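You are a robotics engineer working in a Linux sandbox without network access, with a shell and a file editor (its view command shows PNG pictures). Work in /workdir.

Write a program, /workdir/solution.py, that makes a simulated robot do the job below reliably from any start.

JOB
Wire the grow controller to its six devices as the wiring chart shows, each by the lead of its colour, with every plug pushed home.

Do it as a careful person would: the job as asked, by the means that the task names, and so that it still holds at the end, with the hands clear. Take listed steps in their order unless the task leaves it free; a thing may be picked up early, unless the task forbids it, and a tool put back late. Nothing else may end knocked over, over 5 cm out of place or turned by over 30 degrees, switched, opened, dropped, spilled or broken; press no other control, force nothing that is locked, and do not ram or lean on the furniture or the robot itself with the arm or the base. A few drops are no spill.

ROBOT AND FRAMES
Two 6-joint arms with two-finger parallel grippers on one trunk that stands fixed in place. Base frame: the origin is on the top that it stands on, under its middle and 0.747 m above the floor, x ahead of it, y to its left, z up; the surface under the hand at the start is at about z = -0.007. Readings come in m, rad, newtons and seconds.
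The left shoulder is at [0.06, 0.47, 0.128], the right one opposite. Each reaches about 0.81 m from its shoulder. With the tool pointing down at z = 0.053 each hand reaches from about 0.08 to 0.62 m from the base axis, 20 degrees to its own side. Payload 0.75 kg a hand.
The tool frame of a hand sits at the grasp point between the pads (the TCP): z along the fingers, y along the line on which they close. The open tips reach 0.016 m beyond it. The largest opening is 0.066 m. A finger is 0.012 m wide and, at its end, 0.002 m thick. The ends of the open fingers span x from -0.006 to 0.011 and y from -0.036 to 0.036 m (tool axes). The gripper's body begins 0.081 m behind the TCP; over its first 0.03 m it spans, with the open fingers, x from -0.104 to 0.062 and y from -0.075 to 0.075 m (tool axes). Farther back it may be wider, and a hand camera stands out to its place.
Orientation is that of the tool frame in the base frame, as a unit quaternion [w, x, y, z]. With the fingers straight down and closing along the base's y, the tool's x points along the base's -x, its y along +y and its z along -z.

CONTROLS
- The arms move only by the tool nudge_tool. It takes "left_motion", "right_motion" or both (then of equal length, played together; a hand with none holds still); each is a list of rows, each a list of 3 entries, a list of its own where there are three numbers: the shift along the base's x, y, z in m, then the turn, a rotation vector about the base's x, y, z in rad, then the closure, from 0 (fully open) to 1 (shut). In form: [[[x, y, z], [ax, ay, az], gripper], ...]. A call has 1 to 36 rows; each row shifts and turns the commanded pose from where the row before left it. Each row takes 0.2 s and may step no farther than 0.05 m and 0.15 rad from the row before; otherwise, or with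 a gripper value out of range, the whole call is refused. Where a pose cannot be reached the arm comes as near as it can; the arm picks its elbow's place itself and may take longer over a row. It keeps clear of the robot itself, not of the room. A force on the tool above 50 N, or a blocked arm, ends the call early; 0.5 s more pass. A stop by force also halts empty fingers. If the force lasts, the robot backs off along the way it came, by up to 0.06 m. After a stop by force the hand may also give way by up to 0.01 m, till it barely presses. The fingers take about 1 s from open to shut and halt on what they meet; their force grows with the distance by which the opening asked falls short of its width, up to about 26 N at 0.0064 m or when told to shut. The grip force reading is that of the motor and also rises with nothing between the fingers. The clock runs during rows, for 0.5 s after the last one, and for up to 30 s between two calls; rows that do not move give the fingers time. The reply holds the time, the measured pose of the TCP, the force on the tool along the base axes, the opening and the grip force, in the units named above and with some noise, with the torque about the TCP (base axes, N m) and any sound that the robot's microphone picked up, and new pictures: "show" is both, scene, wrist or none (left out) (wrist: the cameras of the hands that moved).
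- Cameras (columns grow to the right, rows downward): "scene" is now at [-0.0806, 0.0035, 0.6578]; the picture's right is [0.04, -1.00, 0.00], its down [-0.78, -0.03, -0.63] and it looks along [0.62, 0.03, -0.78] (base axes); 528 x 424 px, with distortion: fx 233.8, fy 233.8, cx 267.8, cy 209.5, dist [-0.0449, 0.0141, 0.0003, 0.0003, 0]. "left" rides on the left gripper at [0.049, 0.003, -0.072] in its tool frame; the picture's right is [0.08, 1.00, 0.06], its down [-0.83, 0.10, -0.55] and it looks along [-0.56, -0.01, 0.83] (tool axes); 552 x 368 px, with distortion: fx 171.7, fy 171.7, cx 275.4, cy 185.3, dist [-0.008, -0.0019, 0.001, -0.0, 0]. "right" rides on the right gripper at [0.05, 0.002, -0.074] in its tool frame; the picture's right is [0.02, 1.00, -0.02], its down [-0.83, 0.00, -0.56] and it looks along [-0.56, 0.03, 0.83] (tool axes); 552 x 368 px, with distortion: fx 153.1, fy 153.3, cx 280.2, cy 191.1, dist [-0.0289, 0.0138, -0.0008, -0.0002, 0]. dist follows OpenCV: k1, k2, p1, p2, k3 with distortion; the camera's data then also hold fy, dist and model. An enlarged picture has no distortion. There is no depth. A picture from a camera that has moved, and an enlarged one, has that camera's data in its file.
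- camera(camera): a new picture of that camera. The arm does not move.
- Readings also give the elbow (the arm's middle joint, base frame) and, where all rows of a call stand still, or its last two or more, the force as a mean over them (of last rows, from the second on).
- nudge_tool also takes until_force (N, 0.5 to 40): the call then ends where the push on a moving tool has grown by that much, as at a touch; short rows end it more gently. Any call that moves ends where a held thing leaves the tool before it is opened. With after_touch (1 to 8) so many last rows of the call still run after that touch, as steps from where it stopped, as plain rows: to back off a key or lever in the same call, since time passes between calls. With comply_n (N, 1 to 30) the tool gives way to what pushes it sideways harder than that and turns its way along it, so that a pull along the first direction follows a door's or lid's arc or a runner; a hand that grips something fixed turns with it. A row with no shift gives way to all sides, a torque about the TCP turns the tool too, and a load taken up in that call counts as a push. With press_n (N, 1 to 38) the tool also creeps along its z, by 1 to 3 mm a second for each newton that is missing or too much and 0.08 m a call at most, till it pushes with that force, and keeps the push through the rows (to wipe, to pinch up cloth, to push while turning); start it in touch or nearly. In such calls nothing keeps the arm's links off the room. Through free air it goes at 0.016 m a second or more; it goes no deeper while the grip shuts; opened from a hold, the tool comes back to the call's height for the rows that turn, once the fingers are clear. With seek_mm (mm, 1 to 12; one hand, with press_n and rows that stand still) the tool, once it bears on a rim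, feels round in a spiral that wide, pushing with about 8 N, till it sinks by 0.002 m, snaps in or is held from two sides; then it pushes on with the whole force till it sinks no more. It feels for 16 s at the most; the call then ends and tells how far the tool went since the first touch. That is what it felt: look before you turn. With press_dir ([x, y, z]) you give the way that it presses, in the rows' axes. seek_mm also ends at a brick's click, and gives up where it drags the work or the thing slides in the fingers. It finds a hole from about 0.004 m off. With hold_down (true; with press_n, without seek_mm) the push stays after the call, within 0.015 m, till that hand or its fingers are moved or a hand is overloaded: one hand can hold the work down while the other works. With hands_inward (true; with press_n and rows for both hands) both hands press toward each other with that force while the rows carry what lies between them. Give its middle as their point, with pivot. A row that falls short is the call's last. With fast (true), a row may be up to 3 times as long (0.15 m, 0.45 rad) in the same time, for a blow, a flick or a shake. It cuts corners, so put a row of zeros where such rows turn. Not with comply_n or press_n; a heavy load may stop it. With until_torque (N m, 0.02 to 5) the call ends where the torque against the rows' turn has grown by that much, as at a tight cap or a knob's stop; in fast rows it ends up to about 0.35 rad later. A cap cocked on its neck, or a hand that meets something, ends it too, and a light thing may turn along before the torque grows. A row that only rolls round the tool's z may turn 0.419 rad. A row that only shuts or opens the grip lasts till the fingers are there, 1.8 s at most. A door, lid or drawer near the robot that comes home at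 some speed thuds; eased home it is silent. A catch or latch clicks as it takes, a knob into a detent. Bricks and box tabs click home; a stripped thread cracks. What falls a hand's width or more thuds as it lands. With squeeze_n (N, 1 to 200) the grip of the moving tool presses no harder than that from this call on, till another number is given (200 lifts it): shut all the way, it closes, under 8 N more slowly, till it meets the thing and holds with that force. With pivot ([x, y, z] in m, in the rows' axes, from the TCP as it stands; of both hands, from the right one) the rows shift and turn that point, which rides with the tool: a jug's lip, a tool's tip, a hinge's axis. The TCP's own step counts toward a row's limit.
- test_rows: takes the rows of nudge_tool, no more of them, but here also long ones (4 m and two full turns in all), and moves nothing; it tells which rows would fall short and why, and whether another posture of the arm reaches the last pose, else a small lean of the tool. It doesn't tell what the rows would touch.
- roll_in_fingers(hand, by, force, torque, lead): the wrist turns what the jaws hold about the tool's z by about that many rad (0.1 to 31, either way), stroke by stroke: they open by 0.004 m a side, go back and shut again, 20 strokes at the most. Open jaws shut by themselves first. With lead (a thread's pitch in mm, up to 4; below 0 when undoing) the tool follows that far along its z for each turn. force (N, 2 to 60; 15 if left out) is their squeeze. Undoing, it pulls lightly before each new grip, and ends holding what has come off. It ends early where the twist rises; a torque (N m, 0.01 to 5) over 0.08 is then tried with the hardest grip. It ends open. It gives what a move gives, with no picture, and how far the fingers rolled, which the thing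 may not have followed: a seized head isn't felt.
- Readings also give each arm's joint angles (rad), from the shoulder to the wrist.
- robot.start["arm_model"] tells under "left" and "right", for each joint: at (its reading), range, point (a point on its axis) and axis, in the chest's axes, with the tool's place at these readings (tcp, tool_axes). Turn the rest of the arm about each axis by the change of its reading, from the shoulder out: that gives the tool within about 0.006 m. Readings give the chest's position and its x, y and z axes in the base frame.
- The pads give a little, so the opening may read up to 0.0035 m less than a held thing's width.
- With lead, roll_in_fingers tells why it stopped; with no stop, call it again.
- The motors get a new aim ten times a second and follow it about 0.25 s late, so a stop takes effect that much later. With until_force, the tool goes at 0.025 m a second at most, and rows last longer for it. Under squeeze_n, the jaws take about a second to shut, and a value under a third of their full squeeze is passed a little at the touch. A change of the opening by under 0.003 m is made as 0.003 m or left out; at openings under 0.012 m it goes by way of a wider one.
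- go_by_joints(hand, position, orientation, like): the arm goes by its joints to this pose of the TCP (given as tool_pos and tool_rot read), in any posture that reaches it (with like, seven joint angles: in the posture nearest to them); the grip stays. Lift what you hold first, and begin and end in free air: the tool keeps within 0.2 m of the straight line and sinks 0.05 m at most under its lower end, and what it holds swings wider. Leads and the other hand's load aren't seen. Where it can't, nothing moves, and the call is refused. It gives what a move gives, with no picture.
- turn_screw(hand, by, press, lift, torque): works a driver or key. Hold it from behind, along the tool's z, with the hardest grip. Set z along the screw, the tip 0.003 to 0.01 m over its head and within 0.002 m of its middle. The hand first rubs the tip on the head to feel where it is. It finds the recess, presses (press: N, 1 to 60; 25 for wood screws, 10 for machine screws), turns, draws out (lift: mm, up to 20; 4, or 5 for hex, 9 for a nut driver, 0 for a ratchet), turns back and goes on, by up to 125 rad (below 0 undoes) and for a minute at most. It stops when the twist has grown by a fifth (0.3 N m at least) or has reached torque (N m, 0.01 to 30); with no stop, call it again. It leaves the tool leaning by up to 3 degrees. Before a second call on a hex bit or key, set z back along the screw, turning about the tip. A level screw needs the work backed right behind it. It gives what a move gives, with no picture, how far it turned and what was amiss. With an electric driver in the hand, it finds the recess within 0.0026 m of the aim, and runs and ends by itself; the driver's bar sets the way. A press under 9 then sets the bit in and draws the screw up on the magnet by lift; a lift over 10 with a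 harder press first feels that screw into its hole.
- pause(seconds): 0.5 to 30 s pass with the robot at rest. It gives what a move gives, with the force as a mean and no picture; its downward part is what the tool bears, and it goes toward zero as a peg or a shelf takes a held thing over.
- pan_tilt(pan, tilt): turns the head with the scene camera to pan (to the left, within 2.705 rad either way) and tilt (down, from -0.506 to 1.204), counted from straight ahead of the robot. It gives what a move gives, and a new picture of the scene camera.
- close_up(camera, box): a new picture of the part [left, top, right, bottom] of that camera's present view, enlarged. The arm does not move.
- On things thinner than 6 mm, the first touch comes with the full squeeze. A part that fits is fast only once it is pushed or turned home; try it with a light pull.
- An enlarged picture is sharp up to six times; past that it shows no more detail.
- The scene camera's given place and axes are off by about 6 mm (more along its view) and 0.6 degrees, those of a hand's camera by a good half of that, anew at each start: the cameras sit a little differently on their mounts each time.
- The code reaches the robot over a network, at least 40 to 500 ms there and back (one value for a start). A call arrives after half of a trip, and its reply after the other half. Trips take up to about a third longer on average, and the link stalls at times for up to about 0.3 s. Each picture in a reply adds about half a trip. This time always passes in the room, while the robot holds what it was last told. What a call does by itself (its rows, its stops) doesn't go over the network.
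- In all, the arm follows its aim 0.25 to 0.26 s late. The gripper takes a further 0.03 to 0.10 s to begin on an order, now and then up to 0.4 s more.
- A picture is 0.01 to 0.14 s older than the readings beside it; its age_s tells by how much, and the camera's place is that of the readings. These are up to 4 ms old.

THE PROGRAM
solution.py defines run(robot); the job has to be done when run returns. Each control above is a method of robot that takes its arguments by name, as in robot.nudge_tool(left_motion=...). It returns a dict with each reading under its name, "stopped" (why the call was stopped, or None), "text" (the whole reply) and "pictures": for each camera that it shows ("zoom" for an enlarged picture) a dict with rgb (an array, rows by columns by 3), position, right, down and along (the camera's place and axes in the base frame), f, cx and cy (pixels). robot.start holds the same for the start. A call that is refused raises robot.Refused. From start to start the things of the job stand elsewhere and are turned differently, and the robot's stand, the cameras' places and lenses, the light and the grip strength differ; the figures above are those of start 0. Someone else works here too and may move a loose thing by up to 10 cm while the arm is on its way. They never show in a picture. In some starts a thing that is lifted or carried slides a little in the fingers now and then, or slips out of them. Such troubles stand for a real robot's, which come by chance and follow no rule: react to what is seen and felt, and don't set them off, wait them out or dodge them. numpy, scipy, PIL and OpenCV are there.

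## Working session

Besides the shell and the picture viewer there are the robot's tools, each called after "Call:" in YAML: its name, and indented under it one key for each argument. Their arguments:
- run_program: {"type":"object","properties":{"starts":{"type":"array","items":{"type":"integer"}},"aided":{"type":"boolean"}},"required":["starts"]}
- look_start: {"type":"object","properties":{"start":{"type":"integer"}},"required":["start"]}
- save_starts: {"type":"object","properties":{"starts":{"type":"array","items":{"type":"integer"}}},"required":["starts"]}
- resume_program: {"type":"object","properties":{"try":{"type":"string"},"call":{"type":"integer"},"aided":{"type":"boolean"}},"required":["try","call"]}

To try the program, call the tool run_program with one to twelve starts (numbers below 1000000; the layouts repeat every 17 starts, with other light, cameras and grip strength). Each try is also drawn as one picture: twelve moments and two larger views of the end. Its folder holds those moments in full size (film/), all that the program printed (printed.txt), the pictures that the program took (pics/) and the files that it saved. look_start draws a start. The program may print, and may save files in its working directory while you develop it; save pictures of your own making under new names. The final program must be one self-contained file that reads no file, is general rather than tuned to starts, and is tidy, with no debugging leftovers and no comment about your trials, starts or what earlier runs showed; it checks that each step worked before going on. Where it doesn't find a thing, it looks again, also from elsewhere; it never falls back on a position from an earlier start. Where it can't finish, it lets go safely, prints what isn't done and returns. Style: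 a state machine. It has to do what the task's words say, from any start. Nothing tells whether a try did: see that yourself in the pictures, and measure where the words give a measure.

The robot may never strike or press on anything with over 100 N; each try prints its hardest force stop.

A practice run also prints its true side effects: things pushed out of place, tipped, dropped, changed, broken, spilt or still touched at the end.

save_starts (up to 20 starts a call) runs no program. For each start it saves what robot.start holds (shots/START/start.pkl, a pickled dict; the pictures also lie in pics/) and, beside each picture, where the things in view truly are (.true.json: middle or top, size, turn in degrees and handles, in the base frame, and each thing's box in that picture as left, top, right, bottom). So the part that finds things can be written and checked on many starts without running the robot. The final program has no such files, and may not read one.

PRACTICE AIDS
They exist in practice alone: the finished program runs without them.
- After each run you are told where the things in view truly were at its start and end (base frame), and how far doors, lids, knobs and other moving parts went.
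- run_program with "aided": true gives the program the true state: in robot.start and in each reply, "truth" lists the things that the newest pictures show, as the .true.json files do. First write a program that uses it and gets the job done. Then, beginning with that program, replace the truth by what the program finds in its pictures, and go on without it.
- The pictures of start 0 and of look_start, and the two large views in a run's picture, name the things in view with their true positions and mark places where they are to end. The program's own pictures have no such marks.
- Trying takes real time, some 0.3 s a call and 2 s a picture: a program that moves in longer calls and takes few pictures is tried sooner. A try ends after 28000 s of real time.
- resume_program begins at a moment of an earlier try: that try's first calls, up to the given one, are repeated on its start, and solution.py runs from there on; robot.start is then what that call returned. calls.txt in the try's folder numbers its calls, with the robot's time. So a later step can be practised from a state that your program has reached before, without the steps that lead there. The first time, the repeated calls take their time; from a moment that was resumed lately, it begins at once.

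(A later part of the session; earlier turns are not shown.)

Call:
run_program:
  starts: [9,10,11,12,13,14,15,16]

```text
start 9: the program ran to its end; ended at 115 s after 82 calls; force stops 0; side effects: none; picture: runs/007_start9/film.png
truly, at the start (base frame, m): red lead middle [0.272, 0.118, -0.003]; red plug middle [0.375, 0.153, 0.002], turned -92.0 degrees; red plug middle [0.364, 0.069, 0.002], turned -97.0 degrees; blue lead middle [0.172, -0.079, -0.003]; blue plug middle [0.275, -0.076, 0.002], turned -99.0 degrees; blue plug middle [0.251, -0.14, 0.002], turned -131.0 degrees; yellow lead middle [0.257, 0.351, -0.003]; yellow plug middle [0.338, 0.3, 0.002], turned -148.0 degrees; yellow plug middle [0.294, 0.249, 0.002], turned -152.0 degrees; black lead middle [0.242, -0.382, -0.003]; black plug middle [0.289, -0.285, 0.002], turned -34.0 degrees; black plug middle [0.319, -0.331, 0.002], turned -33.0 degrees; white lead middle [0.161, 0.001, -0.003]; white plug middle [0.267, 0.037, 0.002], turned -81.0 degrees; white plug middle [0.252, -0.026, 0.002], turned -86.0 degrees; green lead middle [0.236, -0.217, -0.003]
truly, at the end (base frame, m): red lead middle [0.272, 0.118, -0.003]; red plug middle [0.375, 0.153, 0.002], turned -92.0 degrees; red plug middle [0.364, 0.069, 0.002], turned -97.0 degrees; blue lead middle [0.172, -0.079, -0.003]; blue plug middle [0.275, -0.076, 0.002], turned -99.0 degrees; blue plug middle [0.251, -0.14, 0.002], turned -131.0 degrees; yellow lead middle [0.257, 0.351, -0.003]; yellow plug middle [0.338, 0.3, 0.002], turned -148.0 degrees; yellow plug middle [0.294, 0.249, 0.002], turned -152.0 degrees; black lead middle [0.242, -0.382, -0.003]; black plug middle [0.289, -0.285, 0.002],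 turned -34.0 degrees; black plug middle [0.319, -0.331, 0.002], turned -33.0 degrees; white lead middle [0.161, 0.001, -0.003]; white plug middle [0.267, 0.037, 0.002], turned -81.0 degrees; white plug middle [0.252, -0.026, 0.002], turned -86.0 degrees; green lead middle [0.236, -0.217, -0.003]
 0.2] F [0.6, -4.1, -5.5] w 0.0 23.8 
 1.2s t 58.2 pos [0.2667, 0.1034, 0.0878] err [ -3.3   3.4 -12.2] [ 1.6 -0.2  0.3] F [4.2, -6.7, -4.4] w 0.026 0.0 
 1.1s t 60.6 pos [0.2666, 0.1033, 0.0877] err [ -3.4   3.3 -12.3] [ 1.8 -0.2  0.1] F [2.4, -12.2, -3.6] w 0.0528 0.0 
 2.1s t 64.4 pos [0.2455, 0.4717, 0.2796] err [-4.5  1.7 -0.4] [ 0.  -0.3  0.3] F [-7.9, -1.5, -10.0] w 0.0528 0.1 
v0 1.6s t 66.8 pos [0.2661, -0.3032, 0.1641] err [-3.9 -3.2  4.1] [ 0.3 -0.4 -0.4] F [1.1, -0.3, 7.4] w 0.066 0.0 
v1 1.4s t 69.5 pos [0.2658, -0.1552, 0.1593] err [-4.2 -5.2 -0.7] [-0.3 -0.1 -0.2] F [-3.8, -13.1, -5.2] w 0.066 0.0 
v2 1.5s t 72.2 pos [0.2656, -0.0054, 0.1565] err [-4.4 -5.4 -3.5] [-0.7 -0.5 -0.2] F [-4.5, -21.0, -5.6] w 0.066 0.1 
v3 1.3s t 74.7 pos [0.266, 0.0254, 0.06] err [-4.  -4.6  0. ] [-0.5 -0.3 -0.3] F [-0.8, -3.5, 4.5] w 0.066 0.1 
v4 1.3s t 77.2 pos [0.2642, -0.0744, 0.045] err [ -5.8  -4.4 -15. ] [-2.2  0.2 -0.2] F [5.7, 18.1, -2.9] w 0.066 0.1 
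v5 1.5s t 79.6 pos [0.2642, -0.1733, 0.0523] err [-5.8 -3.3 -7.7] [-1.6  0.1 -0.4] F [4.9, 14.7, -2.7] w 0.066 0.1 
v6 1.3s t 82.0 pos [0.265, -0.2835, 0.0565] err [-5.  -3.5 -3.5] [-1.  -0.  -0.3] F [5.7, 11.6, -1.8] w 0.066 0.1 
v7 1.4s t 84.6 pos [0.2659, -0.1762, 0.0588] err [-4.1 -6.2 -1.2] [-0.3 -0.5 -0.1] F [-3.7, -12.7, -1.0] w 0.066 0.1 
v8 1.0s t 86.7 pos [0.2648, -0.1772, 0.0774] err [ -5.2  -7.2 -12.6] [-1.9  0.2 -0.5] F [1.3, -1.4, -10.4] w 0.066 0.1 
v9 1.7s t 89.8 pos [0.2162, -0.2032, 0.0748] err [-3.8 -3.2 -5.2] [-0.8  0.1 -0.1] F [5.8, 12.3, -1.4] w 0.066 0.0 
v10 2.6s t 94.0 pos [0.2158, -0.0041, 0.0766] err [-4.2 -4.1 -3.4] [-1.2 -0.2  0.3] F [-3.5, -22.7, -2.6] w 0.066 0.1 
v11 1.8s t 97.1 pos [0.1772, -0.1039, 0.0701] err [-2.8 -3.9 -9.9] [-1.8 -0.4 -0.8] F [0.3, 15.5, -4.0] w 0.066 0.1 
v12 1.5s t 99.9 pos [0.2643, -0.1052, 0.0984] err [-5.7 -5.2 -1.6] [-0.5 -0.6 -0.1] F [-8.5, -14.1, -3.5] w 0.066 0.0 
v13 1.4s t 102.8 pos [0.2663, -0.1038, 0.0884] err [ -3.7  -3.8 -11.6] [-1.7  0.1 -0.6] F [4.1, 16.5, -2.4] w 0.066 0.1 
 1.4s t 105.6 pos [0.2655, -0.1043, 0.0881] err [ -4.5  -4.3 -11.9] [-1.9 -0.  -0.2] F [1.0, 4.1, -6.3] w 0.0 25.9 
 1.4s t 108.6 pos [0.2655, -0.1043, 0.0881] err [ -4.5  -4.3 -11.9] [-1.9 -0.  -0.2] F [1.5, -0.5, -0.9] w 0.026 0.0 
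 1.5s t 111.1 pos [0.2655, -0.1043, 0.0881] err [ -4.5  -4.3 -11.9] [-1.9 -0.  -0.2] F [0.3, -1.1, -0.6] w 0.0528 0.1 
 2.3s t 114.8 pos [0.245, -0.4704, 0.2793] err [-5.  -0.4 -0.7] [-0.1 -0.5  0. ] F [-7.0, -0.1, -10.4] w 0.0528 0.1

start 10: the program ran to its end; ended at 75 s after 82 calls; force stops 0; side effects: none; picture: runs/007_start10/film.png
truly, at the start (base frame, m): red lead middle [0.164, 0.09, -0.004]; red plug middle [0.251, 0.13, 0.0], turned -88.0 degrees; red plug middle [0.27, 0.052, 0.0], turned -100.0 degrees; blue lead middle [0.12, -0.086, -0.004]; blue plug middle [0.215, -0.054, 0.0], turned -85.0 degrees; blue plug middle [0.22, -0.102, 0.0], turned -85.0 degrees; yellow lead middle [0.227, 0.202, -0.004]; yellow plug middle [0.31, 0.263, 0.0], turned -68.0 degrees; yellow plug middle [0.332, 0.186, 0.0], turned -86.0 degrees; black lead middle [0.143, -0.261, -0.003]; black plug middle [0.218, -0.309, 0.0], turned -131.0 degrees; black plug middle [0.205, -0.343, 0.0], turned -143.0 degrees; white lead middle [0.175, -0.004, -0.004]; white plug middle [0.277, -0.003, 0.0], turned -102.0 degrees; white plug middle [0.269, -0.034, 0.0], turned -95.0 degrees; green lead middle [0.123, -0.165, -0.004]
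truly, at the end (base frame, m): red lead middle [0.164, 0.09, -0.004]; red plug middle [0.251, 0.13, 0.0], turned -88.0 degrees; red plug middle [0.27, 0.052, 0.0], turned -100.0 degrees; blue lead middle [0.12, -0.086, -0.004]; blue plug middle [0.215, -0.054, 0.0], turned -85.0 degrees; blue plug middle [0.22, -0.102, 0.0], turned -85.0 degrees; yellow lead middle [0.227, 0.202, -0.004]; yellow plug middle [0.31, 0.263, 0.0], turned -68.0 degrees; yellow plug middle [0.332, 0.186, 0.0], turned -86.0 degrees; black lead middle [0.143, -0.261, -0.003]; black plug middle [0.218, -0.309, 0.0], turned -131.0 degrees; black plug middle [0.205, -0.343, 0.0], turned -143.0 degrees; white lead middle [0.175, -0.004, -0.004]; white plug middle [0.277, -0.003, 0.0], turned -102.0 degrees; white plug middle [0.269, -0.034, 0.0], turned -95.0 degrees; green lead middle [0.123, -0.165, -0.004]
.6 0.1 0. ] F [2.3, -9.8, -4.5] w 0.0 21.4 
 0.9s t 37.3 pos [0.2647, 0.1028, 0.0872] err [ -5.3   2.8 -12.8] [1.5 0.2 0.1] F [1.9, -11.2, -3.5] w 0.026 0.1 
 1.0s t 38.8 pos [0.2646, 0.1029, 0.0871] err [ -5.4   2.9 -12.9] [1.5 0.2 0.1] F [2.3, -12.0, -3.6] w 0.053 0.1 
 2.1s t 41.6 pos [0.242, 0.469, 0.2798] err [-8.  -1.  -0.2] [-0.2 -0.3 -0.1] F [-7.0, 0.6, -9.6] w 0.053 0.0 
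v0 1.4s t 43.6 pos [0.2653, -0.3026, 0.164] err [-4.7 -2.6  4. ] [ 0.3 -0.5 -0.3] F [2.1, 0.6, 7.7] w 0.066 0.0 
v1 1.1s t 45.3 pos [0.2639, -0.1529, 0.1563] err [-6.1 -2.9 -3.7] [-0.4 -0.1 -0.3] F [-4.8, -12.7, -4.8] w 0.066 0.1 
v2 1.2s t 47.0 pos [0.2657, -0.0039, 0.1547] err [-4.3 -3.9 -5.3] [-0.8 -0.4 -0.1] F [-4.6, -21.5, -6.9] w 0.066 0.1 
v3 1.0s t 48.5 pos [0.2661, 0.0269, 0.0579] err [-3.9 -3.1 -2.1] [-0.4 -0.3 -0.2] F [-0.2, -2.8, 4.0] w 0.066 0.1 
v4 1.0s t 50.1 pos [0.2648, -0.0724, 0.0446] err [ -5.2  -2.4 -15.4] [-1.8  0.2 -0.1] F [4.5, 17.3, -3.2] w 0.066 0.0 
v5 1.0s t 51.6 pos [0.2643, -0.1725, 0.0502] err [-5.7 -2.5 -9.8] [-1.2  0.2 -0.3] F [5.6, 13.8, -2.4] w 0.066 0.0 
v6 1.3s t 53.2 pos [0.258, -0.2761, 0.0583] err [-12.    3.9  -1.7] [ 0.5  0.7 -1.1] F [-6.0, 18.7, 1.0] w 0.0647 0.0 
v7 1.1s t 54.7 pos [0.2657, -0.1759, 0.0581] err [-4.3 -5.9 -1.9] [-0.3 -0.3 -0.2] F [-5.1, -12.4, -1.1] w 0.066 0.0 
v8 0.8s t 55.8 pos [0.2643, -0.1771, 0.0767] err [ -5.7  -7.1 -13.3] [-1.8  0.3 -0.1] F [-0.8, -1.4, -10.0] w 0.066 0.0 
v9 1.3s t 57.9 pos [0.2175, -0.2023, 0.0756] err [-2.5 -2.3 -4.4] [-0.7  0.  -0.1] F [3.5, 11.4, -1.5] w 0.066 0.1 
v10 2.1s t 61.3 pos [0.2161, -0.0056, 0.0756] err [-3.9 -5.6 -4.4] [-1.2 -0.4  0.4] F [-5.2, -24.2, -3.8] w 0.066 0.1 
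v11 1.4s t 63.4 pos [0.1767, -0.1038, 0.0691] err [ -3.3  -3.8 -10.9] [-1.7 -0.2 -0.7] F [-0.4, 15.8, -3.1] w 0.066 0.1 
v12 1.2s t 65.3 pos [0.2643, -0.105, 0.0969] err [-5.7 -5.  -3.1] [-0.8 -0.5 -0.5] F [-9.2, -14.4, -4.3] w 0.066 0.2 
v13 1.8s t 67.4 pos [0.2665, -0.1025, 0.0891] err [ -3.5  -2.5 -10.9] [-1.8 -0.2 -0.1] F [3.3, 15.9, -2.0] w 0.066 0.1 
 1.2s t 69.4 pos [0.2664, -0.1029, 0.0886] err [ -3.6  -2.9 -11.4] [-1.7 -0.  -0.2] F [3.3, 11.6, -3.2] w 0.0 19.5 
 0.9s t 70.9 pos [0.2664, -0.1029, 0.0886] err [ -3.6  -2.9 -11.4] [-1.7 -0.  -0.2] F [1.7, 11.0, -3.3] w 0.026 0.0 
 1.1s t 72.4 pos [0.2664, -0.1029, 0.0886] err [ -3.6  -2.9 -11.4] [-1.7 -0.  -0.2] F [2.0, 11.2, -3.2] w 0.053 0.0 
 2.7s t 75.2 pos [0.2449, -0.4699, 0.2777] err [-5.1  0.1 -2.3] [ 0.  -0.3 -0.3] F [-6.9, -0.8, -10.7] w 0.053 0.0

start 11: the program ran to its end; ended at 73 s after 82 calls; force stops 0; side effects: none; picture: runs/007_start11/film.png
truly, at the start (base frame, m): red lead middle [0.181, 0.212, -0.005]; red plug middle [0.281, 0.225, -0.001], turned -96.0 degrees; red plug middle [0.276, 0.178, -0.001], turned -96.0 degrees; blue lead middle [0.183, -0.05, -0.005]; blue plug middle [0.272, 0.011, -0.001], turned -65.0 degrees; blue plug middle [0.269, -0.03, -0.001], turned -56.0 degrees; yellow lead middle [0.112, 0.278, -0.005]; yellow plug middle [0.177, 0.357, -0.001], turned -60.0 degrees; yellow plug middle [0.219, 0.289, -0.001], turned -58.0 degrees; black lead middle [0.113, -0.156, -0.004]; black plug middle [0.191, -0.067, -0.001], turned -76.0 degrees; black plug middle [0.216, -0.217, -0.001], turned -89.0 degrees; white lead middle [0.192, 0.119, -0.005]; white plug middle [0.27, 0.132, -0.001], turned -108.0 degrees; white plug middle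 [0.303, 0.12, -0.001], turned -74.0 degrees; green lead middle [0.246, -0.148, -0.004]
truly, at the end (base frame, m): red lead middle [0.181, 0.212, -0.005]; red plug middle [0.281, 0.225, -0.001], turned -96.0 degrees; red plug middle [0.276, 0.178, -0.001], turned -96.0 degrees; blue lead middle [0.183, -0.05, -0.005]; blue plug middle [0.272, 0.011, -0.001], turned -65.0 degrees; blue plug middle [0.269, -0.03, -0.001], turned -56.0 degrees; yellow lead middle [0.112, 0.278, -0.005]; yellow plug middle [0.177, 0.357, -0.001], turned -60.0 degrees; yellow plug middle [0.219, 0.289, -0.001], turned -58.0 degrees; black lead middle [0.113, -0.156, -0.004]; black plug middle [0.191, -0.067, -0.001], turned -76.0 degrees; black plug middle [0.216, -0.217, -0.001], turned -89.0 degrees; white lead middle [0.192, 0.119, -0.005]; white plug middle [0.27, 0.132, -0.001], turned -108.0 degrees; white plug middle [0.303, 0.12, -0.001], turned -74.0 degrees; green lead middle [0.246, -0.148, -0.004]
0.2  0. ] F [1.5, -6.1, -4.5] w 0.0 23.9 
 1.1s t 36.0 pos [0.265, 0.1031, 0.0886] err [ -5.    3.1 -11.4] [ 1.7 -0.2  0. ] F [-0.5, 1.0, -0.5] w 0.0261 0.0 
 0.9s t 37.5 pos [0.265, 0.1031, 0.0886] err [ -5.    3.1 -11.4] [ 1.7 -0.2  0. ] F [0.4, -0.1, -0.5] w 0.0531 0.0 
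 1.8s t 40.3 pos [0.2437, 0.4712, 0.2788] err [-6.3  1.2 -1.2] [-0.3 -0.5 -0.2] F [-7.4, -1.3, -10.6] w 0.0531 0.0 
v0 1.6s t 42.3 pos [0.2646, -0.3025, 0.166] err [-5.4 -2.5  6. ] [ 0.3 -0.5  0.1] F [1.8, -0.5, 8.6] w 0.066 0.0 
v1 1.2s t 44.0 pos [0.2648, -0.1555, 0.1593] err [-5.2 -5.5 -0.7] [-0.3 -0.1 -0.2] F [-4.5, -14.2, -6.0] w 0.066 0.0 
v2 1.1s t 45.6 pos [0.2654, -0.0058, 0.1578] err [-4.6 -5.8 -2.2] [-0.7 -0.4 -0.1] F [-6.1, -23.4, -7.8] w 0.066 0.1 
v3 0.9s t 47.1 pos [0.2659, 0.0267, 0.0614] err [-4.1 -3.3  1.4] [-0.2 -0.3 -0.3] F [-0.2, 0.8, 5.0] w 0.066 0.1 
v4 1.1s t 48.5 pos [0.2629, -0.0741, 0.0457] err [ -7.1  -4.1 -14.3] [-2.2  0.3 -0. ] F [4.8, 19.0, -3.0] w 0.066 0.1 
v5 0.9s t 50.0 pos [0.2631, -0.1732, 0.0528] err [-6.9 -3.2 -7.2] [-1.4  0.3 -0.4] F [4.7, 15.4, -3.1] w 0.066 0.1 
v6 1.0s t 51.5 pos [0.2631, -0.2825, 0.0589] err [-6.9 -2.5 -1.1] [-1.   0.2 -0.3] F [6.8, 13.4, -1.7] w 0.066 0.0 
v7 1.0s t 52.9 pos [0.264, -0.1765, 0.0608] err [-6.  -6.5  0.8] [-0.3 -0.4 -0.1] F [-5.2, -14.2, -1.6] w 0.066 0.1 
v8 0.7s t 54.0 pos [0.2635, -0.1769, 0.0782] err [ -6.5  -6.9 -11.8] [-1.9  0.4 -0.3] F [0.1, -1.2, -11.4] w 0.066 0.0 
v9 1.4s t 56.0 pos [0.2144, -0.2019, 0.0767] err [-5.6 -1.9 -3.3] [-0.7  0.3 -0.4] F [4.7, 15.0, -1.2] w 0.066 0.0 
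v10 2.1s t 59.3 pos [0.2146, -0.0049, 0.0783] err [-5.4 -4.9 -1.7] [-1.1 -0.4  0.2] F [-3.9, -25.2, -2.1] w 0.066 0.1 
v11 1.4s t 61.3 pos [0.1754, -0.1034, 0.0714] err [-4.6 -3.4 -8.6] [-1.8 -0.4 -0.9] F [0.6, 16.8, -3.7] w 0.066 0.0 
v12 1.3s t 63.2 pos [0.2619, -0.1042, 0.0992] err [-8.1 -4.2 -0.8] [-0.3 -0.5 -0.1] F [-9.8, -15.9, -2.8] w 0.066 0.0 
v13 1.3s t 65.1 pos [0.2654, -0.1038, 0.0891] err [ -4.6  -3.8 -10.9] [-1.9  0.1 -0.4] F [5.9, 17.3, -2.5] w 0.066 0.3 
 1.2s t 66.9 pos [0.265, -0.1033, 0.0893] err [ -5.   -3.3 -10.7] [-1.9 -0.  -0.2] F [3.1, 10.4, -4.2] w 0.0 22.8 
 0.9s t 68.4 pos [0.2646, -0.1033, 0.0895] err [ -5.4  -3.3 -10.5] [-1.9  0.1 -0.2] F [3.5, 10.2, -4.3] w 0.0261 0.1 
 0.9s t 70.0 pos [0.2647, -0.1026, 0.0898] err [ -5.3  -2.6 -10.2] [-1.7 -0.2 -0.4] F [5.0, 13.8, -3.3] w 0.0531 0.1 
 2.1s t 72.7 pos [0.2438, -0.4697, 0.2802] err [-6.2  0.3  0.2] [ 0.  -0.3  0.2] F [-9.1, 0.5, -11.7] w 0.0531 0.0

start 12: the program ran to its end; ended at 83 s after 82 calls; force stops 4, the hardest at 87 N; side effects: none; picture: runs/007_start12/film.png
truly, at the start (base frame, m): red lead middle [0.233, 0.055, 0.001]; red plug middle [0.336, 0.073, 0.004], turned -94.0 degrees; red plug middle [0.322, 0.015, 0.004], turned -109.0 degrees; blue lead middle [0.119, -0.069, -0.001]; blue plug middle [0.222, -0.096, 0.004], turned -119.0 degrees; blue plug middle [0.194, -0.124, 0.004], turned -106.0 degrees; yellow lead middle [0.194, 0.233, -0.001]; yellow plug middle [0.297, 0.215, 0.004], turned -92.0 degrees; yellow plug middle [0.23, 0.134, 0.004], turned -175.0 degrees; black lead middle [0.104, -0.28, 0.002]; black plug middle [0.199, -0.315, 0.004], turned -121.0 degrees; black plug middle [0.172, -0.353, 0.004], turned -122.0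 degrees; white lead middle [0.219, -0.005, 0.001]; white plug middle [0.321, -0.045, 0.004], turned -120.0 degrees; white plug middle [0.288, -0.061, 0.004], turned -108.0 degrees; green lead middle [0.102, -0.253, 0.0]
truly, at the end (base frame, m): red lead middle [0.233, 0.055, 0.001]; red plug middle [0.336, 0.073, 0.004], turned -94.0 degrees; red plug middle [0.322, 0.015, 0.004], turned -109.0 degrees; blue lead middle [0.119, -0.069, -0.001]; blue plug middle [0.222, -0.096, 0.004], turned -119.0 degrees; blue plug middle [0.194, -0.124, 0.004], turned -106.0 degrees; yellow lead middle [0.194, 0.233, -0.001]; yellow plug middle [0.297, 0.215, 0.004], turned -92.0 degrees; yellow plug middle [0.23, 0.134, 0.004], turned -175.0 degrees; black lead middle [0.104, -0.28, 0.002]; black plug middle [0.199, -0.315, 0.004], turned -121.0 degrees; black plug middle [0.172, -0.353, 0.004], turned -122.0 degrees; white lead middle [0.219, -0.005, 0.001]; white plug middle [0.321, -0.045, 0.004], turned -120.0 degrees; white plug middle [0.288, -0.061, 0.004], turned -108.0 degrees; green lead middle [0.102, -0.253, 0.0]
0s t 42.1 pos [0.2549, 0.4658, 0.1623] err [-15.1 365.8  62.3] [ 19.3   2.3 -63.6] F [11.9, 3.2, 4.0] w 0.053 0.1 
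 0.9s t 43.6 pos [0.251, 0.4799, 0.1707] err [   1.     9.9 -109.3] [ -2.1 -27.4 -68.9] F [3.9, 3.1, 6.0] w 0.053 0.1 stopped in row 3 (left hand): the force on the tool passed its limit at 50 N (the readings are from after the stop); the commanded pose is now the measured one
v0 1.7s t 45.8 pos [0.2683, -0.302, 0.1631] err [-1.7 -2.   3.1] [ 0.2 -0.4 -0.2] F [0.5, -1.1, 6.9] w 0.066 0.3 
v1 1.4s t 47.8 pos [0.2675, -0.1541, 0.1575] err [-2.5 -4.1 -2.5] [-0.6 -0.1 -0.1] F [-5.0, -12.5, -4.0] w 0.066 0.0 
v2 1.4s t 49.9 pos [0.2696, -0.0021, 0.1553] err [-0.4 -2.1 -4.7] [-0.8 -0.4 -0.1] F [-6.2, -20.0, -4.7] w 0.066 0.1 
v3 1.3s t 51.7 pos [0.2693, 0.0277, 0.0597] err [-0.7 -2.3 -0.3] [-0.5 -0.2 -0.3] F [1.6, 1.6, 6.2] w 0.066 0.2 
v4 1.2s t 53.6 pos [0.2671, -0.0727, 0.0446] err [ -2.9  -2.7 -15.4] [-2.3  0.4  0.1] F [5.3, 17.1, -2.7] w 0.066 0.1 
v5 1.3s t 55.4 pos [0.2669, -0.1721, 0.0516] err [-3.1 -2.1 -8.4] [-1.8  0.4 -0.4] F [5.0, 14.3, -4.1] w 0.066 0.0 
v6 1.1s t 57.3 pos [0.2679, -0.2814, 0.0564] err [-2.1 -1.4 -3.6] [-1.4  0.2 -0.2] F [6.8, 12.3, -2.8] w 0.066 0.0 
v7 1.2s t 59.1 pos [0.2681, -0.1754, 0.0594] err [-1.9 -5.4 -0.6] [-0.6 -0.4  0. ] F [-4.1, -11.8, -0.3] w 0.066 0.2 
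v8 0.8s t 60.5 pos [0.2671, -0.1767, 0.0764] err [ -2.9  -6.7 -13.6] [-2.1  0.5 -0.4] F [1.9, 0.9, -10.3] w 0.066 0.1 
v9 1.6s t 63.0 pos [0.219, -0.2019, 0.0744] err [-1.  -1.9 -5.6] [-1.1  0.4 -0.4] F [5.1, 13.1, -1.8] w 0.066 0.0 
v10 2.4s t 66.6 pos [0.2194, -0.0026, 0.0766] err [-0.6 -2.6 -3.4] [-1.2 -0.2  0. ] F [-4.3, -23.4, -2.2] w 0.066 0.0 
v11 1.6s t 69.0 pos [0.1798, -0.1028, 0.0685] err [ -0.2  -2.8 -11.5] [-2.1 -0.2 -0.5] F [1.0, 15.7, -4.0] w 0.066 0.1 
v12 1.6s t 71.3 pos [0.2669, -0.1027, 0.0979] err [-3.1 -2.7 -2.1] [-0.7 -0.2  0. ] F [-8.0, -14.2, -2.8] w 0.066 0.1 
v13 1.7s t 73.5 pos [0.2695, -0.1016, 0.0871] err [ -0.5  -1.6 -12.9] [-2.1  0.4 -0.3] F [5.0, 16.7, -2.2] w 0.066 0.1 
 1.7s t 75.8 pos [0.2691, -0.1015, 0.0872] err [ -0.9  -1.5 -12.8] [-2.1  0.1 -0.2] F [3.8, 12.9, -3.7] w 0.0 17.4 
 1.3s t 77.7 pos [0.2688, -0.1017, 0.0869] err [ -1.2  -1.7 -13.1] [-2.1  0.2 -0.3] F [3.3, 11.1, -4.6] w 0.026 0.1 
 1.1s t 79.6 pos [0.2685, -0.1017, 0.0866] err [ -1.5  -1.7 -13.4] [-2.1  0.3 -0.3] F [2.3, 9.9, -5.3] w 0.053 0.1 
 2.2s t 82.6 pos [0.2489, -0.4685, 0.2789] err [-1.1  1.5 -1.1] [ 0.  -0.3 -0.1] F [-8.0, 0.0, -9.2] w 0.053 0.0

start 13: the program ran to its end; ended at 94 s after 82 calls; force stops 1, the hardest at 60 N; side effects: none; picture: runs/007_start13/film.png
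truly, at the start (base frame, m): red lead middle [0.141, 0.174, -0.001]; red plug middle [0.238, 0.203, 0.003], turned -88.0 degrees; red plug middle [0.24, 0.155, 0.003], turned -88.0 degrees; blue lead middle [0.181, -0.023, 0.002]; blue plug middle [0.286, -0.014, 0.003], turned -85.0 degrees; blue plug middle [0.265, -0.08, 0.003], turned -111.0 degrees; yellow lead middle [0.04, 0.191, -0.001]; yellow plug middle [0.073, 0.281, 0.003], turned -40.0 degrees; yellow plug middle [0.143, 0.238, 0.003], turned -62.0 degrees; black lead middle [0.134, -0.205, -0.001]; black plug middle [0.238, -0.234, 0.003], turned -103.0 degrees; black plug middle [0.204, -0.261, 0.003], turned -114.0 degrees; white lead middle [0.159, 0.013, -0.001]; white plug middle [0.226, 0.07, 0.003], turned -64.0 degrees; white plug middle [0.253, 0.071, 0.003], turned -45.0 degrees; green lead middle [0.21, -0.162, -0.001]
truly, at the end (base frame, m): red lead middle [0.141, 0.174, -0.001]; red plug middle [0.238, 0.203, 0.003], turned -88.0 degrees; red plug middle [0.24, 0.155, 0.003], turned -88.0 degrees; blue lead middle [0.181, -0.023, 0.002]; blue plug middle [0.286, -0.014, 0.003], turned -85.0 degrees; blue plug middle [0.265, -0.08, 0.003], turned -111.0 degrees; yellow lead middle [0.04, 0.191, -0.001]; yellow plug middle [0.073, 0.281, 0.003], turned -40.0 degrees; yellow plug middle [0.143, 0.238, 0.003], turned -62.0 degrees; black lead middle [0.134, -0.205, -0.001]; black plug middle [0.238, -0.234, 0.003], turned -103.0 degrees; black plug middle [0.204, -0.261, 0.003], turned -114.0 degrees; white lead middle [0.159, 0.013, -0.001]; white plug middle [0.226, 0.07, 0.003], turned -64.0 degrees; white plug middle [0.253, 0.071, 0.003], turned -45.0 degrees; green lead middle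 [0.21, -0.162, -0.001]
.8, -7.0, -5.2] w 0.0 25.4 
 1.2s t 47.0 pos [0.2553, 0.0288, 0.077] err [-14.7 -71.2 -23. ] [ 4.   0.4 -8.8] F [1.8, -7.3, -4.9] w 0.0261 0.1 
 1.2s t 49.4 pos [0.2552, 0.0288, 0.0769] err [-14.8 -71.2 -23.1] [ 4.   0.4 -8.7] F [2.7, -6.7, -5.1] w 0.053 0.0 
 2.0s t 52.6 pos [0.24, 0.3932, 0.2689] err [-10.  -76.8 -11.1] [-3.   0.7 -8.1] F [1.7, -1.8, -8.3] w 0.053 0.1 
v0 1.8s t 54.8 pos [0.2691, -0.3031, 0.164] err [-0.9 -3.1  4. ] [ 0.2 -0.6 -0.3] F [0.7, 0.1, 7.8] w 0.0659 0.0 
v1 1.3s t 57.0 pos [0.2687, -0.1539, 0.1565] err [-1.3 -3.9 -3.5] [-0.6 -0.2 -0.1] F [-4.5, -13.7, -5.9] w 0.0659 0.1 
v2 1.4s t 59.1 pos [0.2709, -0.0022, 0.1561] err [ 0.9 -2.2 -3.9] [-0.8 -0.5 -0.1] F [-5.8, -21.6, -5.8] w 0.0659 0.1 
v3 1.2s t 61.1 pos [0.2718, 0.0274, 0.0568] err [ 1.8 -2.6 -3.2] [-1.  -0.3 -0.3] F [-2.7, -12.3, 2.4] w 0.0659 0.1 
v4 1.2s t 63.1 pos [0.2679, -0.0744, 0.0438] err [ -2.1  -4.4 -16.2] [-2.2  0.2 -0.2] F [5.4, 17.6, -3.5] w 0.0659 0.2 
v5 1.2s t 65.2 pos [0.2681, -0.1702, 0.0498] err [ -1.9  -0.2 -10.2] [-1.7  0.2 -0.4] F [5.2, 14.9, -2.2] w 0.0659 0.1 
v6 1.0s t 67.1 pos [0.2658, -0.282, 0.0577] err [-4.2 -2.  -2.3] [-1.3 -0.  -0.1] F [6.5, 12.4, -3.0] w 0.0659 0.1 
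v7 1.0s t 69.1 pos [0.2659, -0.1747, 0.0606] err [-4.1 -4.7  0.6] [-0.6 -0.5 -0.1] F [-4.4, -13.1, -1.2] w 0.0659 0.0 
v8 0.8s t 70.8 pos [0.266, -0.1745, 0.0784] err [ -4.   -4.5 -11.6] [-2.2  0.3 -0.2] F [0.4, -0.2, -10.9] w 0.0659 0.1 
v9 1.5s t 73.5 pos [0.2183, -0.2016, 0.0744] err [-1.7 -1.6 -5.6] [-0.8  0.1 -0.1] F [5.2, 13.7, -1.2] w 0.0659 0.2 
v10 3.0s t 77.2 pos [0.2196, -0.0034, 0.0751] err [-0.4 -3.4 -4.9] [-1.4 -0.4 -0.1] F [-4.5, -24.9, -2.5] w 0.0659 0.1 
v11 2.0s t 80.0 pos [0.1794, -0.1035, 0.068] err [ -0.6  -3.5 -12. ] [-1.5 -0.3 -0.5] F [-0.1, 16.2, -4.2] w 0.0659 0.2 
v12 2.0s t 82.3 pos [0.2667, -0.1041, 0.0966] err [-3.3 -4.1 -3.4] [-0.6 -0.5 -0.3] F [-8.6, -14.1, -2.6] w 0.0659 0.0 
v13 1.7s t 84.7 pos [0.269, -0.1031, 0.087] err [ -1.   -3.1 -13. ] [-1.9  0.2 -0.4] F [3.6, 13.9, -2.1] w 0.0659 0.0 
 1.4s t 87.0 pos [0.2685, -0.1027, 0.0871] err [ -1.5  -2.7 -12.9] [-2.1  0.1 -0.3] F [2.2, 9.3, -4.5] w 0.0 25.4 
 1.4s t 89.1 pos [0.2683, -0.1026, 0.0872] err [ -1.7  -2.6 -12.8] [-2.1  0.2 -0.2] F [2.2, 10.4, -4.5] w 0.0261 0.1 
 1.2s t 91.1 pos [0.2688, -0.1021, 0.0875] err [ -1.2  -2.1 -12.5] [-1.9 -0.  -0. ] F [2.8, 16.6, -3.1] w 0.053 0.1 
 1.9s t 94.2 pos [0.2474, -0.4683, 0.2766] err [-2.6  1.7 -3.4] [ 0.  -0.5 -0.2] F [-7.3, -0.3, -8.6] w 0.053 0.1

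start 14: the program ran to its end; ended at 80 s after 82 calls; force stops 0; side effects: none; picture: runs/007_start14/film.png
truly, at the start (base frame, m): red lead middle [0.162, 0.188, 0.002]; red plug middle [0.253, 0.175, 0.005], turned -113.0 degrees; red plug middle [0.257, 0.15, 0.004], turned -100.0 degrees; blue lead middle [0.214, -0.03, 0.0]; blue plug middle [0.301, 0.0, 0.004], turned -84.0 degrees; blue plug middle [0.317, -0.02, 0.004], turned -77.0 degrees; yellow lead middle [0.152, 0.212, 0.003]; yellow plug middle [0.176, 0.305, 0.004], turned -34.0 degrees; yellow plug middle [0.27, 0.241, 0.004], turned -68.0 degrees; black lead middle [0.273, -0.234, 0.0]; black plug middle [0.34, -0.157, 0.004], turned -63.0 degrees; black plug middle [0.387, -0.253, 0.004], turned -89.0 degrees; white lead middle [0.231, 0.081, 0.0]; white plug middle [0.326, 0.115, 0.004], turned -86.0 degrees; white plug middle [0.332, 0.069, 0.004], turned -84.0 degrees; green lead middle [0.197, -0.127, 0.0]
truly, at the end (base frame, m): red lead middle [0.162, 0.188, 0.002]; red plug middle [0.253, 0.175, 0.005], turned -113.0 degrees; red plug middle [0.257, 0.15, 0.004], turned -100.0 degrees; blue lead middle [0.214, -0.03, 0.0]; blue plug middle [0.301, 0.0, 0.004], turned -84.0 degrees; blue plug middle [0.317, -0.02, 0.004], turned -77.0 degrees; yellow lead middle [0.152, 0.212, 0.003]; yellow plug middle [0.176, 0.305, 0.004], turned -34.0 degrees; yellow plug middle [0.27, 0.241, 0.004], turned -68.0 degrees; black lead middle [0.273, -0.234, 0.0]; black plug middle [0.34, -0.157, 0.004], turned -63.0 degrees; black plug middle [0.387, -0.253, 0.004], turned -89.0 degrees; white lead middle [0.231, 0.081, 0.0]; white plug middle [0.326, 0.115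, 0.004], turned -86.0 degrees; white plug middle [0.332, 0.069, 0.004], turned -84.0 degrees; green lead middle [0.197, -0.127, 0.0]
.7] [2.  0.2 0.1] F [1.0, -5.6, -5.5] w 0.0 21.5 
 1.0s t 39.8 pos [0.2646, 0.1032, 0.0875] err [ -5.4   3.2 -12.5] [2.  0.2 0.1] F [2.0, -11.2, -3.7] w 0.0259 0.1 
 1.0s t 41.5 pos [0.2649, 0.1031, 0.0877] err [ -5.1   3.1 -12.3] [ 2.  -0.   0.1] F [2.5, -13.5, -3.0] w 0.053 0.0 
 2.0s t 44.5 pos [0.2437, 0.4697, 0.277] err [-6.3 -0.3 -3. ] [-0.1 -0.3 -0.1] F [-7.8, -0.8, -11.2] w 0.053 0.0 
v0 1.8s t 46.5 pos [0.2644, -0.2978, 0.1651] err [-5.6  2.2  5.1] [ 0.2 -0.7 -0.2] F [0.5, -1.0, 7.0] w 0.066 0.0 
v1 1.2s t 48.4 pos [0.2656, -0.1504, 0.1571] err [-4.4 -0.4 -2.9] [-0.2 -0.4  0.1] F [-4.2, -12.1, -3.9] w 0.066 0.0 
v2 1.2s t 50.2 pos [0.266, -0.001, 0.1576] err [-4.  -1.  -2.4] [-0.6 -0.8  0.1] F [-3.7, -18.7, -4.7] w 0.066 0.0 
v3 1.1s t 52.0 pos [0.266, 0.0288, 0.058] err [-4.  -1.2 -2. ] [-0.6 -0.7 -0.1] F [-1.4, -6.2, 3.9] w 0.066 0.2 
v4 1.0s t 53.6 pos [0.2655, -0.0707, 0.0464] err [ -4.5  -0.7 -13.6] [-2.1 -0.2 -0. ] F [4.0, 16.2, -2.7] w 0.066 0.0 
v5 1.2s t 55.2 pos [0.2639, -0.1711, 0.0518] err [-6.1 -1.1 -8.2] [-1.5 -0.2 -0.3] F [3.9, 13.0, -2.5] w 0.066 0.0 
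v6 1.3s t 56.9 pos [0.2619, -0.2778, 0.056] err [-8.1  2.2 -4. ] [-1.1 -0.3 -0.1] F [6.1, 11.7, -2.3] w 0.066 0.1 
v7 1.1s t 58.5 pos [0.2634, -0.1695, 0.0608] err [-6.6  0.5  0.8] [-0.3 -0.9  0.2] F [-4.3, -11.6, -0.2] w 0.066 0.1 
v8 0.7s t 59.8 pos [0.262, -0.1716, 0.0787] err [ -8.   -1.6 -11.3] [-1.9 -0.3 -0.3] F [2.6, 0.3, -9.2] w 0.066 0.0 
v9 1.7s t 62.0 pos [0.2154, -0.2021, 0.0755] err [-4.6 -2.1 -4.5] [-0.5 -0.   0. ] F [3.7, 12.0, -1.4] w 0.066 0.1 
v10 2.2s t 65.5 pos [0.2168, -0.0023, 0.0768] err [-3.2 -2.3 -3.2] [-1.4 -0.7  0.3] F [-3.7, -21.2, -1.4] w 0.066 0.1 
v11 1.5s t 67.7 pos [0.1759, -0.1013, 0.0697] err [ -4.1  -1.3 -10.3] [-1.8 -0.8 -0.3] F [-0.1, 14.8, -3.6] w 0.066 0.0 
v12 1.3s t 69.7 pos [0.2654, -0.1011, 0.0979] err [-4.6 -1.1 -2.1] [-0.3 -0.9 -0.2] F [-7.2, -12.3, -2.0] w 0.066 0.1 
v13 1.3s t 71.8 pos [0.2666, -0.1014, 0.087] err [ -3.4  -1.4 -13. ] [-1.9 -0.4 -0.1] F [3.7, 14.4, -3.5] w 0.066 0.1 
 1.2s t 73.8 pos [0.2663, -0.101, 0.0871] err [ -3.7  -1.  -12.9] [-1.7 -0.5 -0.2] F [3.5, 10.7, -4.8] w 0.0 18.6 
 0.9s t 75.4 pos [0.2661, -0.101, 0.0869] err [ -3.9  -1.  -13.1] [-1.7 -0.4 -0.2] F [2.6, 10.4, -5.5] w 0.0259 0.0 
 1.0s t 77.1 pos [0.2661, -0.1009, 0.0869] err [ -3.9  -0.9 -13.1] [-1.8 -0.4  0.1] F [1.3, 10.5, -3.2] w 0.053 0.0 
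 2.0s t 79.9 pos [0.2447, -0.4675, 0.2825] err [-5.3  2.5  2.5] [ 0.  -0.9  0.3] F [-6.9, 0.8, -8.9] w 0.053 0.1

start 15: the program ran to its end; ended at 76 s after 82 calls; force stops 1, the hardest at 50 N; side effects: none; picture: runs/007_start15/film.png
truly, at the start (base frame, m): red lead middle [0.215, 0.127, 0.001]; red plug middle [0.32, 0.157, 0.005], turned -91.0 degrees; red plug middle [0.296, 0.058, 0.005], turned -112.0 degrees; blue lead middle [0.113, -0.157, 0.004]; blue plug middle [0.166, -0.061, 0.005], turned -39.0 degrees; blue plug middle [0.212, -0.147, 0.005], turned -46.0 degrees; yellow lead middle [0.227, 0.296, 0.001]; yellow plug middle [0.328, 0.256, 0.005], turned -122.0 degrees; yellow plug middle [0.276, 0.217, 0.005], turned -126.0 degrees; black lead middle [0.129, -0.273, 0.001]; black plug middle [0.223, -0.287, 0.005], turned -108.0 degrees; black plug middle [0.218, -0.313, 0.005], turned -109.0 degrees; white lead middle [0.21, 0.038, 0.001]; white plug middle [0.311, -0.016, 0.005], turned -135.0 degrees; white plug middle [0.259, -0.031, 0.005], turned -123.0 degrees; green lead middle [0.156, -0.184, 0.006]
truly, at the end (base frame, m): red lead middle [0.215, 0.127, 0.001]; red plug middle [0.32, 0.157, 0.005], turned -91.0 degrees; red plug middle [0.296, 0.058, 0.005], turned -112.0 degrees; blue lead middle [0.113, -0.157, 0.004]; blue plug middle [0.166, -0.061, 0.005], turned -39.0 degrees; blue plug middle [0.212, -0.147, 0.005], turned -46.0 degrees; yellow lead middle [0.227, 0.296, 0.001]; yellow plug middle [0.328, 0.256, 0.005], turned -122.0 degrees; yellow plug middle [0.276, 0.217, 0.005], turned -126.0 degrees; black lead middle [0.129, -0.273, 0.001]; black plug middle [0.223, -0.287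, 0.005], turned -108.0 degrees; black plug middle [0.218, -0.313, 0.005], turned -109.0 degrees; white lead middle [0.21, 0.038, 0.001]; white plug middle [0.311, -0.016, 0.005], turned -135.0 degrees; white plug middle [0.259, -0.031, 0.005], turned -123.0 degrees; green lead middle [0.156, -0.184, 0.006]
 w 0.026 0.0 
 0.9s t 38.9 pos [0.2625, 0.156, 0.1334] err [-7.5 56.  33.4] [0.2 5.7 1.5] F [3.7, -10.1, -2.0] w 0.053 0.1 
 2.1s t 42.0 pos [0.2418, 0.506, 0.3164] err [-8.2 36.  36.4] [-2.9  5.3 -0.9] F [3.6, 2.3, 7.8] w 0.053 0.1 stopped in row 10 (left hand): the force on the tool passed its limit at 50 N (the readings are from after the stop); the commanded pose is now the measured one
v0 1.8s t 44.0 pos [0.2694, -0.3034, 0.1658] err [-0.6 -3.4  5.8] [ 0.4 -0.3 -0.2] F [1.1, -1.7, 7.2] w 0.066 0.0 
v1 1.2s t 45.8 pos [0.2664, -0.1558, 0.1589] err [-3.6 -5.8 -1.1] [-0.5 -0.  -0.1] F [-4.1, -13.0, -4.8] w 0.066 0.0 
v2 1.2s t 47.5 pos [0.2716, -0.0032, 0.1568] err [ 1.6 -3.2 -3.2] [-0.8 -0.3 -0.3] F [-6.0, -20.1, -5.4] w 0.066 0.1 
v3 1.0s t 49.0 pos [0.2699, 0.0267, 0.0577] err [-0.1 -3.3 -2.3] [-0.4 -0.1 -0.2] F [1.8, 3.0, 5.4] w 0.066 0.1 
v4 1.1s t 50.6 pos [0.267, -0.0729, 0.0433] err [ -3.   -2.9 -16.7] [-2.3  0.4 -0.1] F [5.3, 16.9, -3.7] w 0.066 0.0 
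v5 1.1s t 52.1 pos [0.268, -0.1714, 0.048] err [ -2.   -1.4 -12. ] [-1.6  0.5 -0.3] F [4.2, 13.4, -3.4] w 0.066 0.0 
v6 1.0s t 53.6 pos [0.2684, -0.2822, 0.0557] err [-1.6 -2.2 -4.3] [-1.1  0.4 -0.1] F [5.3, 12.2, -2.3] w 0.066 0.1 
v7 1.1s t 55.2 pos [0.2702, -0.1772, 0.0577] err [ 0.2 -7.2 -2.3] [-0.5 -0.2 -0.1] F [-3.5, -11.9, 0.7] w 0.066 0.1 
v8 0.7s t 56.3 pos [0.2693, -0.1777, 0.0766] err [ -0.7  -7.7 -13.4] [-2.   0.5 -0.4] F [0.7, 0.2, -10.7] w 0.066 0.1 
v9 1.4s t 58.4 pos [0.2185, -0.2024, 0.0736] err [-1.5 -2.4 -6.4] [-1.   0.3 -0.3] F [4.5, 13.1, -2.8] w 0.066 0.0 
v10 2.1s t 61.8 pos [0.2209, -0.0045, 0.0764] err [ 0.9 -4.5 -3.6] [-1.1 -0.5 -0.1] F [-4.4, -21.1, -2.5] w 0.066 0.0 
v11 1.4s t 63.9 pos [0.18, -0.1028, 0.0681] err [  0.   -2.8 -11.9] [-1.9 -0.4 -0.8] F [-0.2, 15.4, -2.6] w 0.066 0.1 
v12 1.2s t 65.8 pos [0.2666, -0.1042, 0.0985] err [-3.4 -4.2 -1.5] [-0.6 -0.5 -0.2] F [-8.0, -13.1, -3.6] w 0.066 0.0 
v13 1.5s t 67.8 pos [0.2694, -0.1037, 0.0869] err [ -0.6  -3.7 -13.1] [-2.   0.1 -0.3] F [3.7, 14.0, -2.6] w 0.066 0.0 
 1.3s t 69.7 pos [0.2694, -0.1037, 0.0871] err [ -0.6  -3.7 -12.9] [-2.1  0.1 -0.2] F [3.5, 13.3, -3.6] w 0.0 25.1 
 1.2s t 71.2 pos [0.2691, -0.1037, 0.0869] err [ -0.9  -3.7 -13.1] [-2.   0.2 -0.3] F [2.0, 5.2, -4.8] w 0.026 0.0 
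 1.5s t 72.8 pos [0.2687, -0.1034, 0.0866] err [ -1.3  -3.4 -13.4] [-2.1  0.3 -0.3] F [0.9, 4.9, -6.3] w 0.053 0.1 
 2.6s t 75.5 pos [0.2491, -0.4701, 0.2785] err [-0.9 -0.1 -1.5] [-0.2 -0.5  0. ] F [-8.0, 0.9, -7.9] w 0.053 0.1

start 16: the program ran to its end; ended at 76 s after 82 calls; force stops 0; side effects: none; picture: runs/007_start16/film.png
truly, at the start (base frame, m): red lead middle [0.152, 0.158, -0.005]; red plug middle [0.256, 0.185, -0.002], turned -85.0 degrees; red plug middle [0.242, 0.134, -0.002], turned -84.0 degrees; blue lead middle [0.238, -0.033, -0.006]; blue plug middle [0.31, 0.02, -0.002], turned -74.0 degrees; blue plug middle [0.34, -0.003, -0.002], turned -65.0 degrees; yellow lead middle [0.151, 0.317, -0.006]; yellow plug middle [0.251, 0.334, -0.002], turned -105.0 degrees; yellow plug middle [0.243, 0.29, -0.002], turned -86.0 degrees; black lead middle [0.247, -0.287, -0.006]; black plug middle [0.302, -0.187, -0.002], turned -43.0 degrees; black plug middle [0.345, -0.271, -0.002], turned -51.0 degrees; white lead middle [0.251, 0.128, -0.006]; white plug middle [0.351, 0.142, -0.002], turned -96.0 degrees; white plug middle [0.347, 0.094, -0.002], turned -96.0 degrees; green lead middle [0.298, -0.171, -0.006]
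truly, at the end (base frame, m): red lead middle [0.152, 0.158, -0.005]; red plug middle [0.256, 0.185, -0.002], turned -85.0 degrees; red plug middle [0.242, 0.134, -0.002], turned -84.0 degrees; blue lead middle [0.238, -0.033, -0.006]; blue plug middle [0.31, 0.02, -0.002], turned -74.0 degrees; blue plug middle [0.34, -0.003, -0.002], turned -65.0 degrees; yellow lead middle [0.151, 0.317, -0.006]; yellow plug middle [0.251, 0.334, -0.002], turned -105.0 degrees; yellow plug middle [0.243, 0.29, -0.002], turned -86.0 degrees; black lead middle [0.247, -0.287, -0.006]; black plug middle [0.302, -0.187, -0.002], turned -43.0 degrees; black plug middle [0.345, -0.271, -0.002], turned -51.0 degrees; white lead middle [0.251, 0.128, -0.006]; white plug middle [0.351, 0.142, -0.002], turned -96.0 degrees; white plug middle [0.347, 0.094, -0.002], turned -96.0 degrees; green lead middle [0.298, -0.171, -0.006]
-11.2] [1.9 0.1 0. ] F [4.6, -16.7, -3.1] w 0.0 17.9 
 1.3s t 37.8 pos [0.2651, 0.1038, 0.0888] err [ -4.9   3.8 -11.2] [1.9 0.1 0. ] F [0.7, -0.4, 0.0] w 0.026 0.1 
 0.9s t 39.4 pos [0.2651, 0.1038, 0.0888] err [ -4.9   3.8 -11.2] [1.9 0.1 0. ] F [0.0, -0.9, -1.0] w 0.0528 0.0 
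 2.0s t 42.1 pos [0.245, 0.4722, 0.2781] err [-5.   2.2 -1.9] [-0.1 -0.3  0.1] F [-8.8, -0.6, -10.8] w 0.0528 0.0 
v0 1.5s t 44.1 pos [0.2652, -0.3038, 0.1633] err [-4.8 -3.8  3.3] [ 0.2 -0.3 -0.3] F [1.2, -0.3, 8.8] w 0.066 0.0 
v1 1.1s t 45.8 pos [0.2659, -0.157, 0.1568] err [-4.1 -7.  -3.2] [-0.8  0.1 -0.1] F [-4.0, -14.1, -4.4] w 0.066 0.0 
v2 1.3s t 47.6 pos [0.2667, -0.0064, 0.1566] err [-3.3 -6.4 -3.4] [-1.  -0.3 -0.2] F [-4.7, -22.3, -6.1] w 0.066 0.1 
v3 1.0s t 49.1 pos [0.2656, 0.025, 0.058] err [-4.4 -5.  -2. ] [-0.8 -0.  -0.3] F [0.2, 0.9, 4.7] w 0.066 0.0 
v4 1.1s t 50.6 pos [0.2631, -0.0743, 0.0452] err [ -6.9  -4.3 -14.8] [-2.3  0.5 -0.1] F [4.5, 18.2, -2.1] w 0.066 0.0 
v5 0.9s t 52.2 pos [0.2631, -0.1747, 0.0527] err [-6.9 -4.7 -7.3] [-1.7  0.4 -0.4] F [5.4, 13.9, -2.4] w 0.066 0.0 
v6 1.1s t 53.7 pos [0.2645, -0.2824, 0.0591] err [-5.5 -2.4 -0.9] [-1.2  0.3 -0.2] F [5.6, 11.5, -0.7] w 0.066 0.0 
v7 1.0s t 55.2 pos [0.2651, -0.1764, 0.0588] err [-4.9 -6.4 -1.2] [-0.7 -0.1 -0. ] F [-6.1, -13.1, -2.1] w 0.066 0.1 
v8 0.8s t 56.4 pos [0.2644, -0.1774, 0.0783] err [ -5.6  -7.4 -11.7] [-2.1  0.5 -0.2] F [-1.2, -1.4, -9.2] w 0.066 0.1 
v9 1.5s t 58.5 pos [0.215, -0.2053, 0.0762] err [-5.  -5.3 -3.8] [-0.9  0.2 -0.3] F [4.8, 13.3, 0.0] w 0.066 0.1 
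v10 2.2s t 61.9 pos [0.2155, -0.006, 0.0756] err [-4.5 -6.  -4.4] [-1.3 -0.   0.3] F [-5.0, -23.1, -2.7] w 0.066 0.0 
v11 1.4s t 64.0 pos [0.1769, -0.1064, 0.0697] err [ -3.1  -6.4 -10.3] [-2.  -0.2 -0.9] F [0.2, 15.5, -2.4] w 0.066 0.1 
v12 1.3s t 65.9 pos [0.2648, -0.1063, 0.0984] err [-5.2 -6.3 -1.6] [-0.9 -0.2 -0.2] F [-8.0, -14.3, -4.4] w 0.066 0.1 
v13 1.3s t 68.0 pos [0.2666, -0.1052, 0.0897] err [ -3.4  -5.2 -10.3] [-1.9  0.3 -0.6] F [4.1, 15.9, -1.3] w 0.066 0.1 
 1.4s t 70.0 pos [0.2661, -0.1049, 0.0896] err [ -3.9  -4.9 -10.4] [-1.9  0.3 -0.2] F [2.5, 11.0, -2.2] w 0.0 18.1 
 0.9s t 71.5 pos [0.2659, -0.1049, 0.0897] err [ -4.1  -4.9 -10.3] [-1.8  0.3 -0.3] F [2.8, 11.1, -3.0] w 0.026 0.0 
 0.9s t 73.0 pos [0.2664, -0.1047, 0.0902] err [-3.6 -4.7 -9.8] [-1.7  0.1 -0.4] F [4.1, 12.2, -2.5] w 0.0528 0.1 
 1.9s t 75.8 pos [0.2447, -0.4701, 0.2778] err [-5.3 -0.1 -2.2] [-0.3  0.  -0.1] F [-7.7, 0.1, -10.9] w 0.0528 0.0
```

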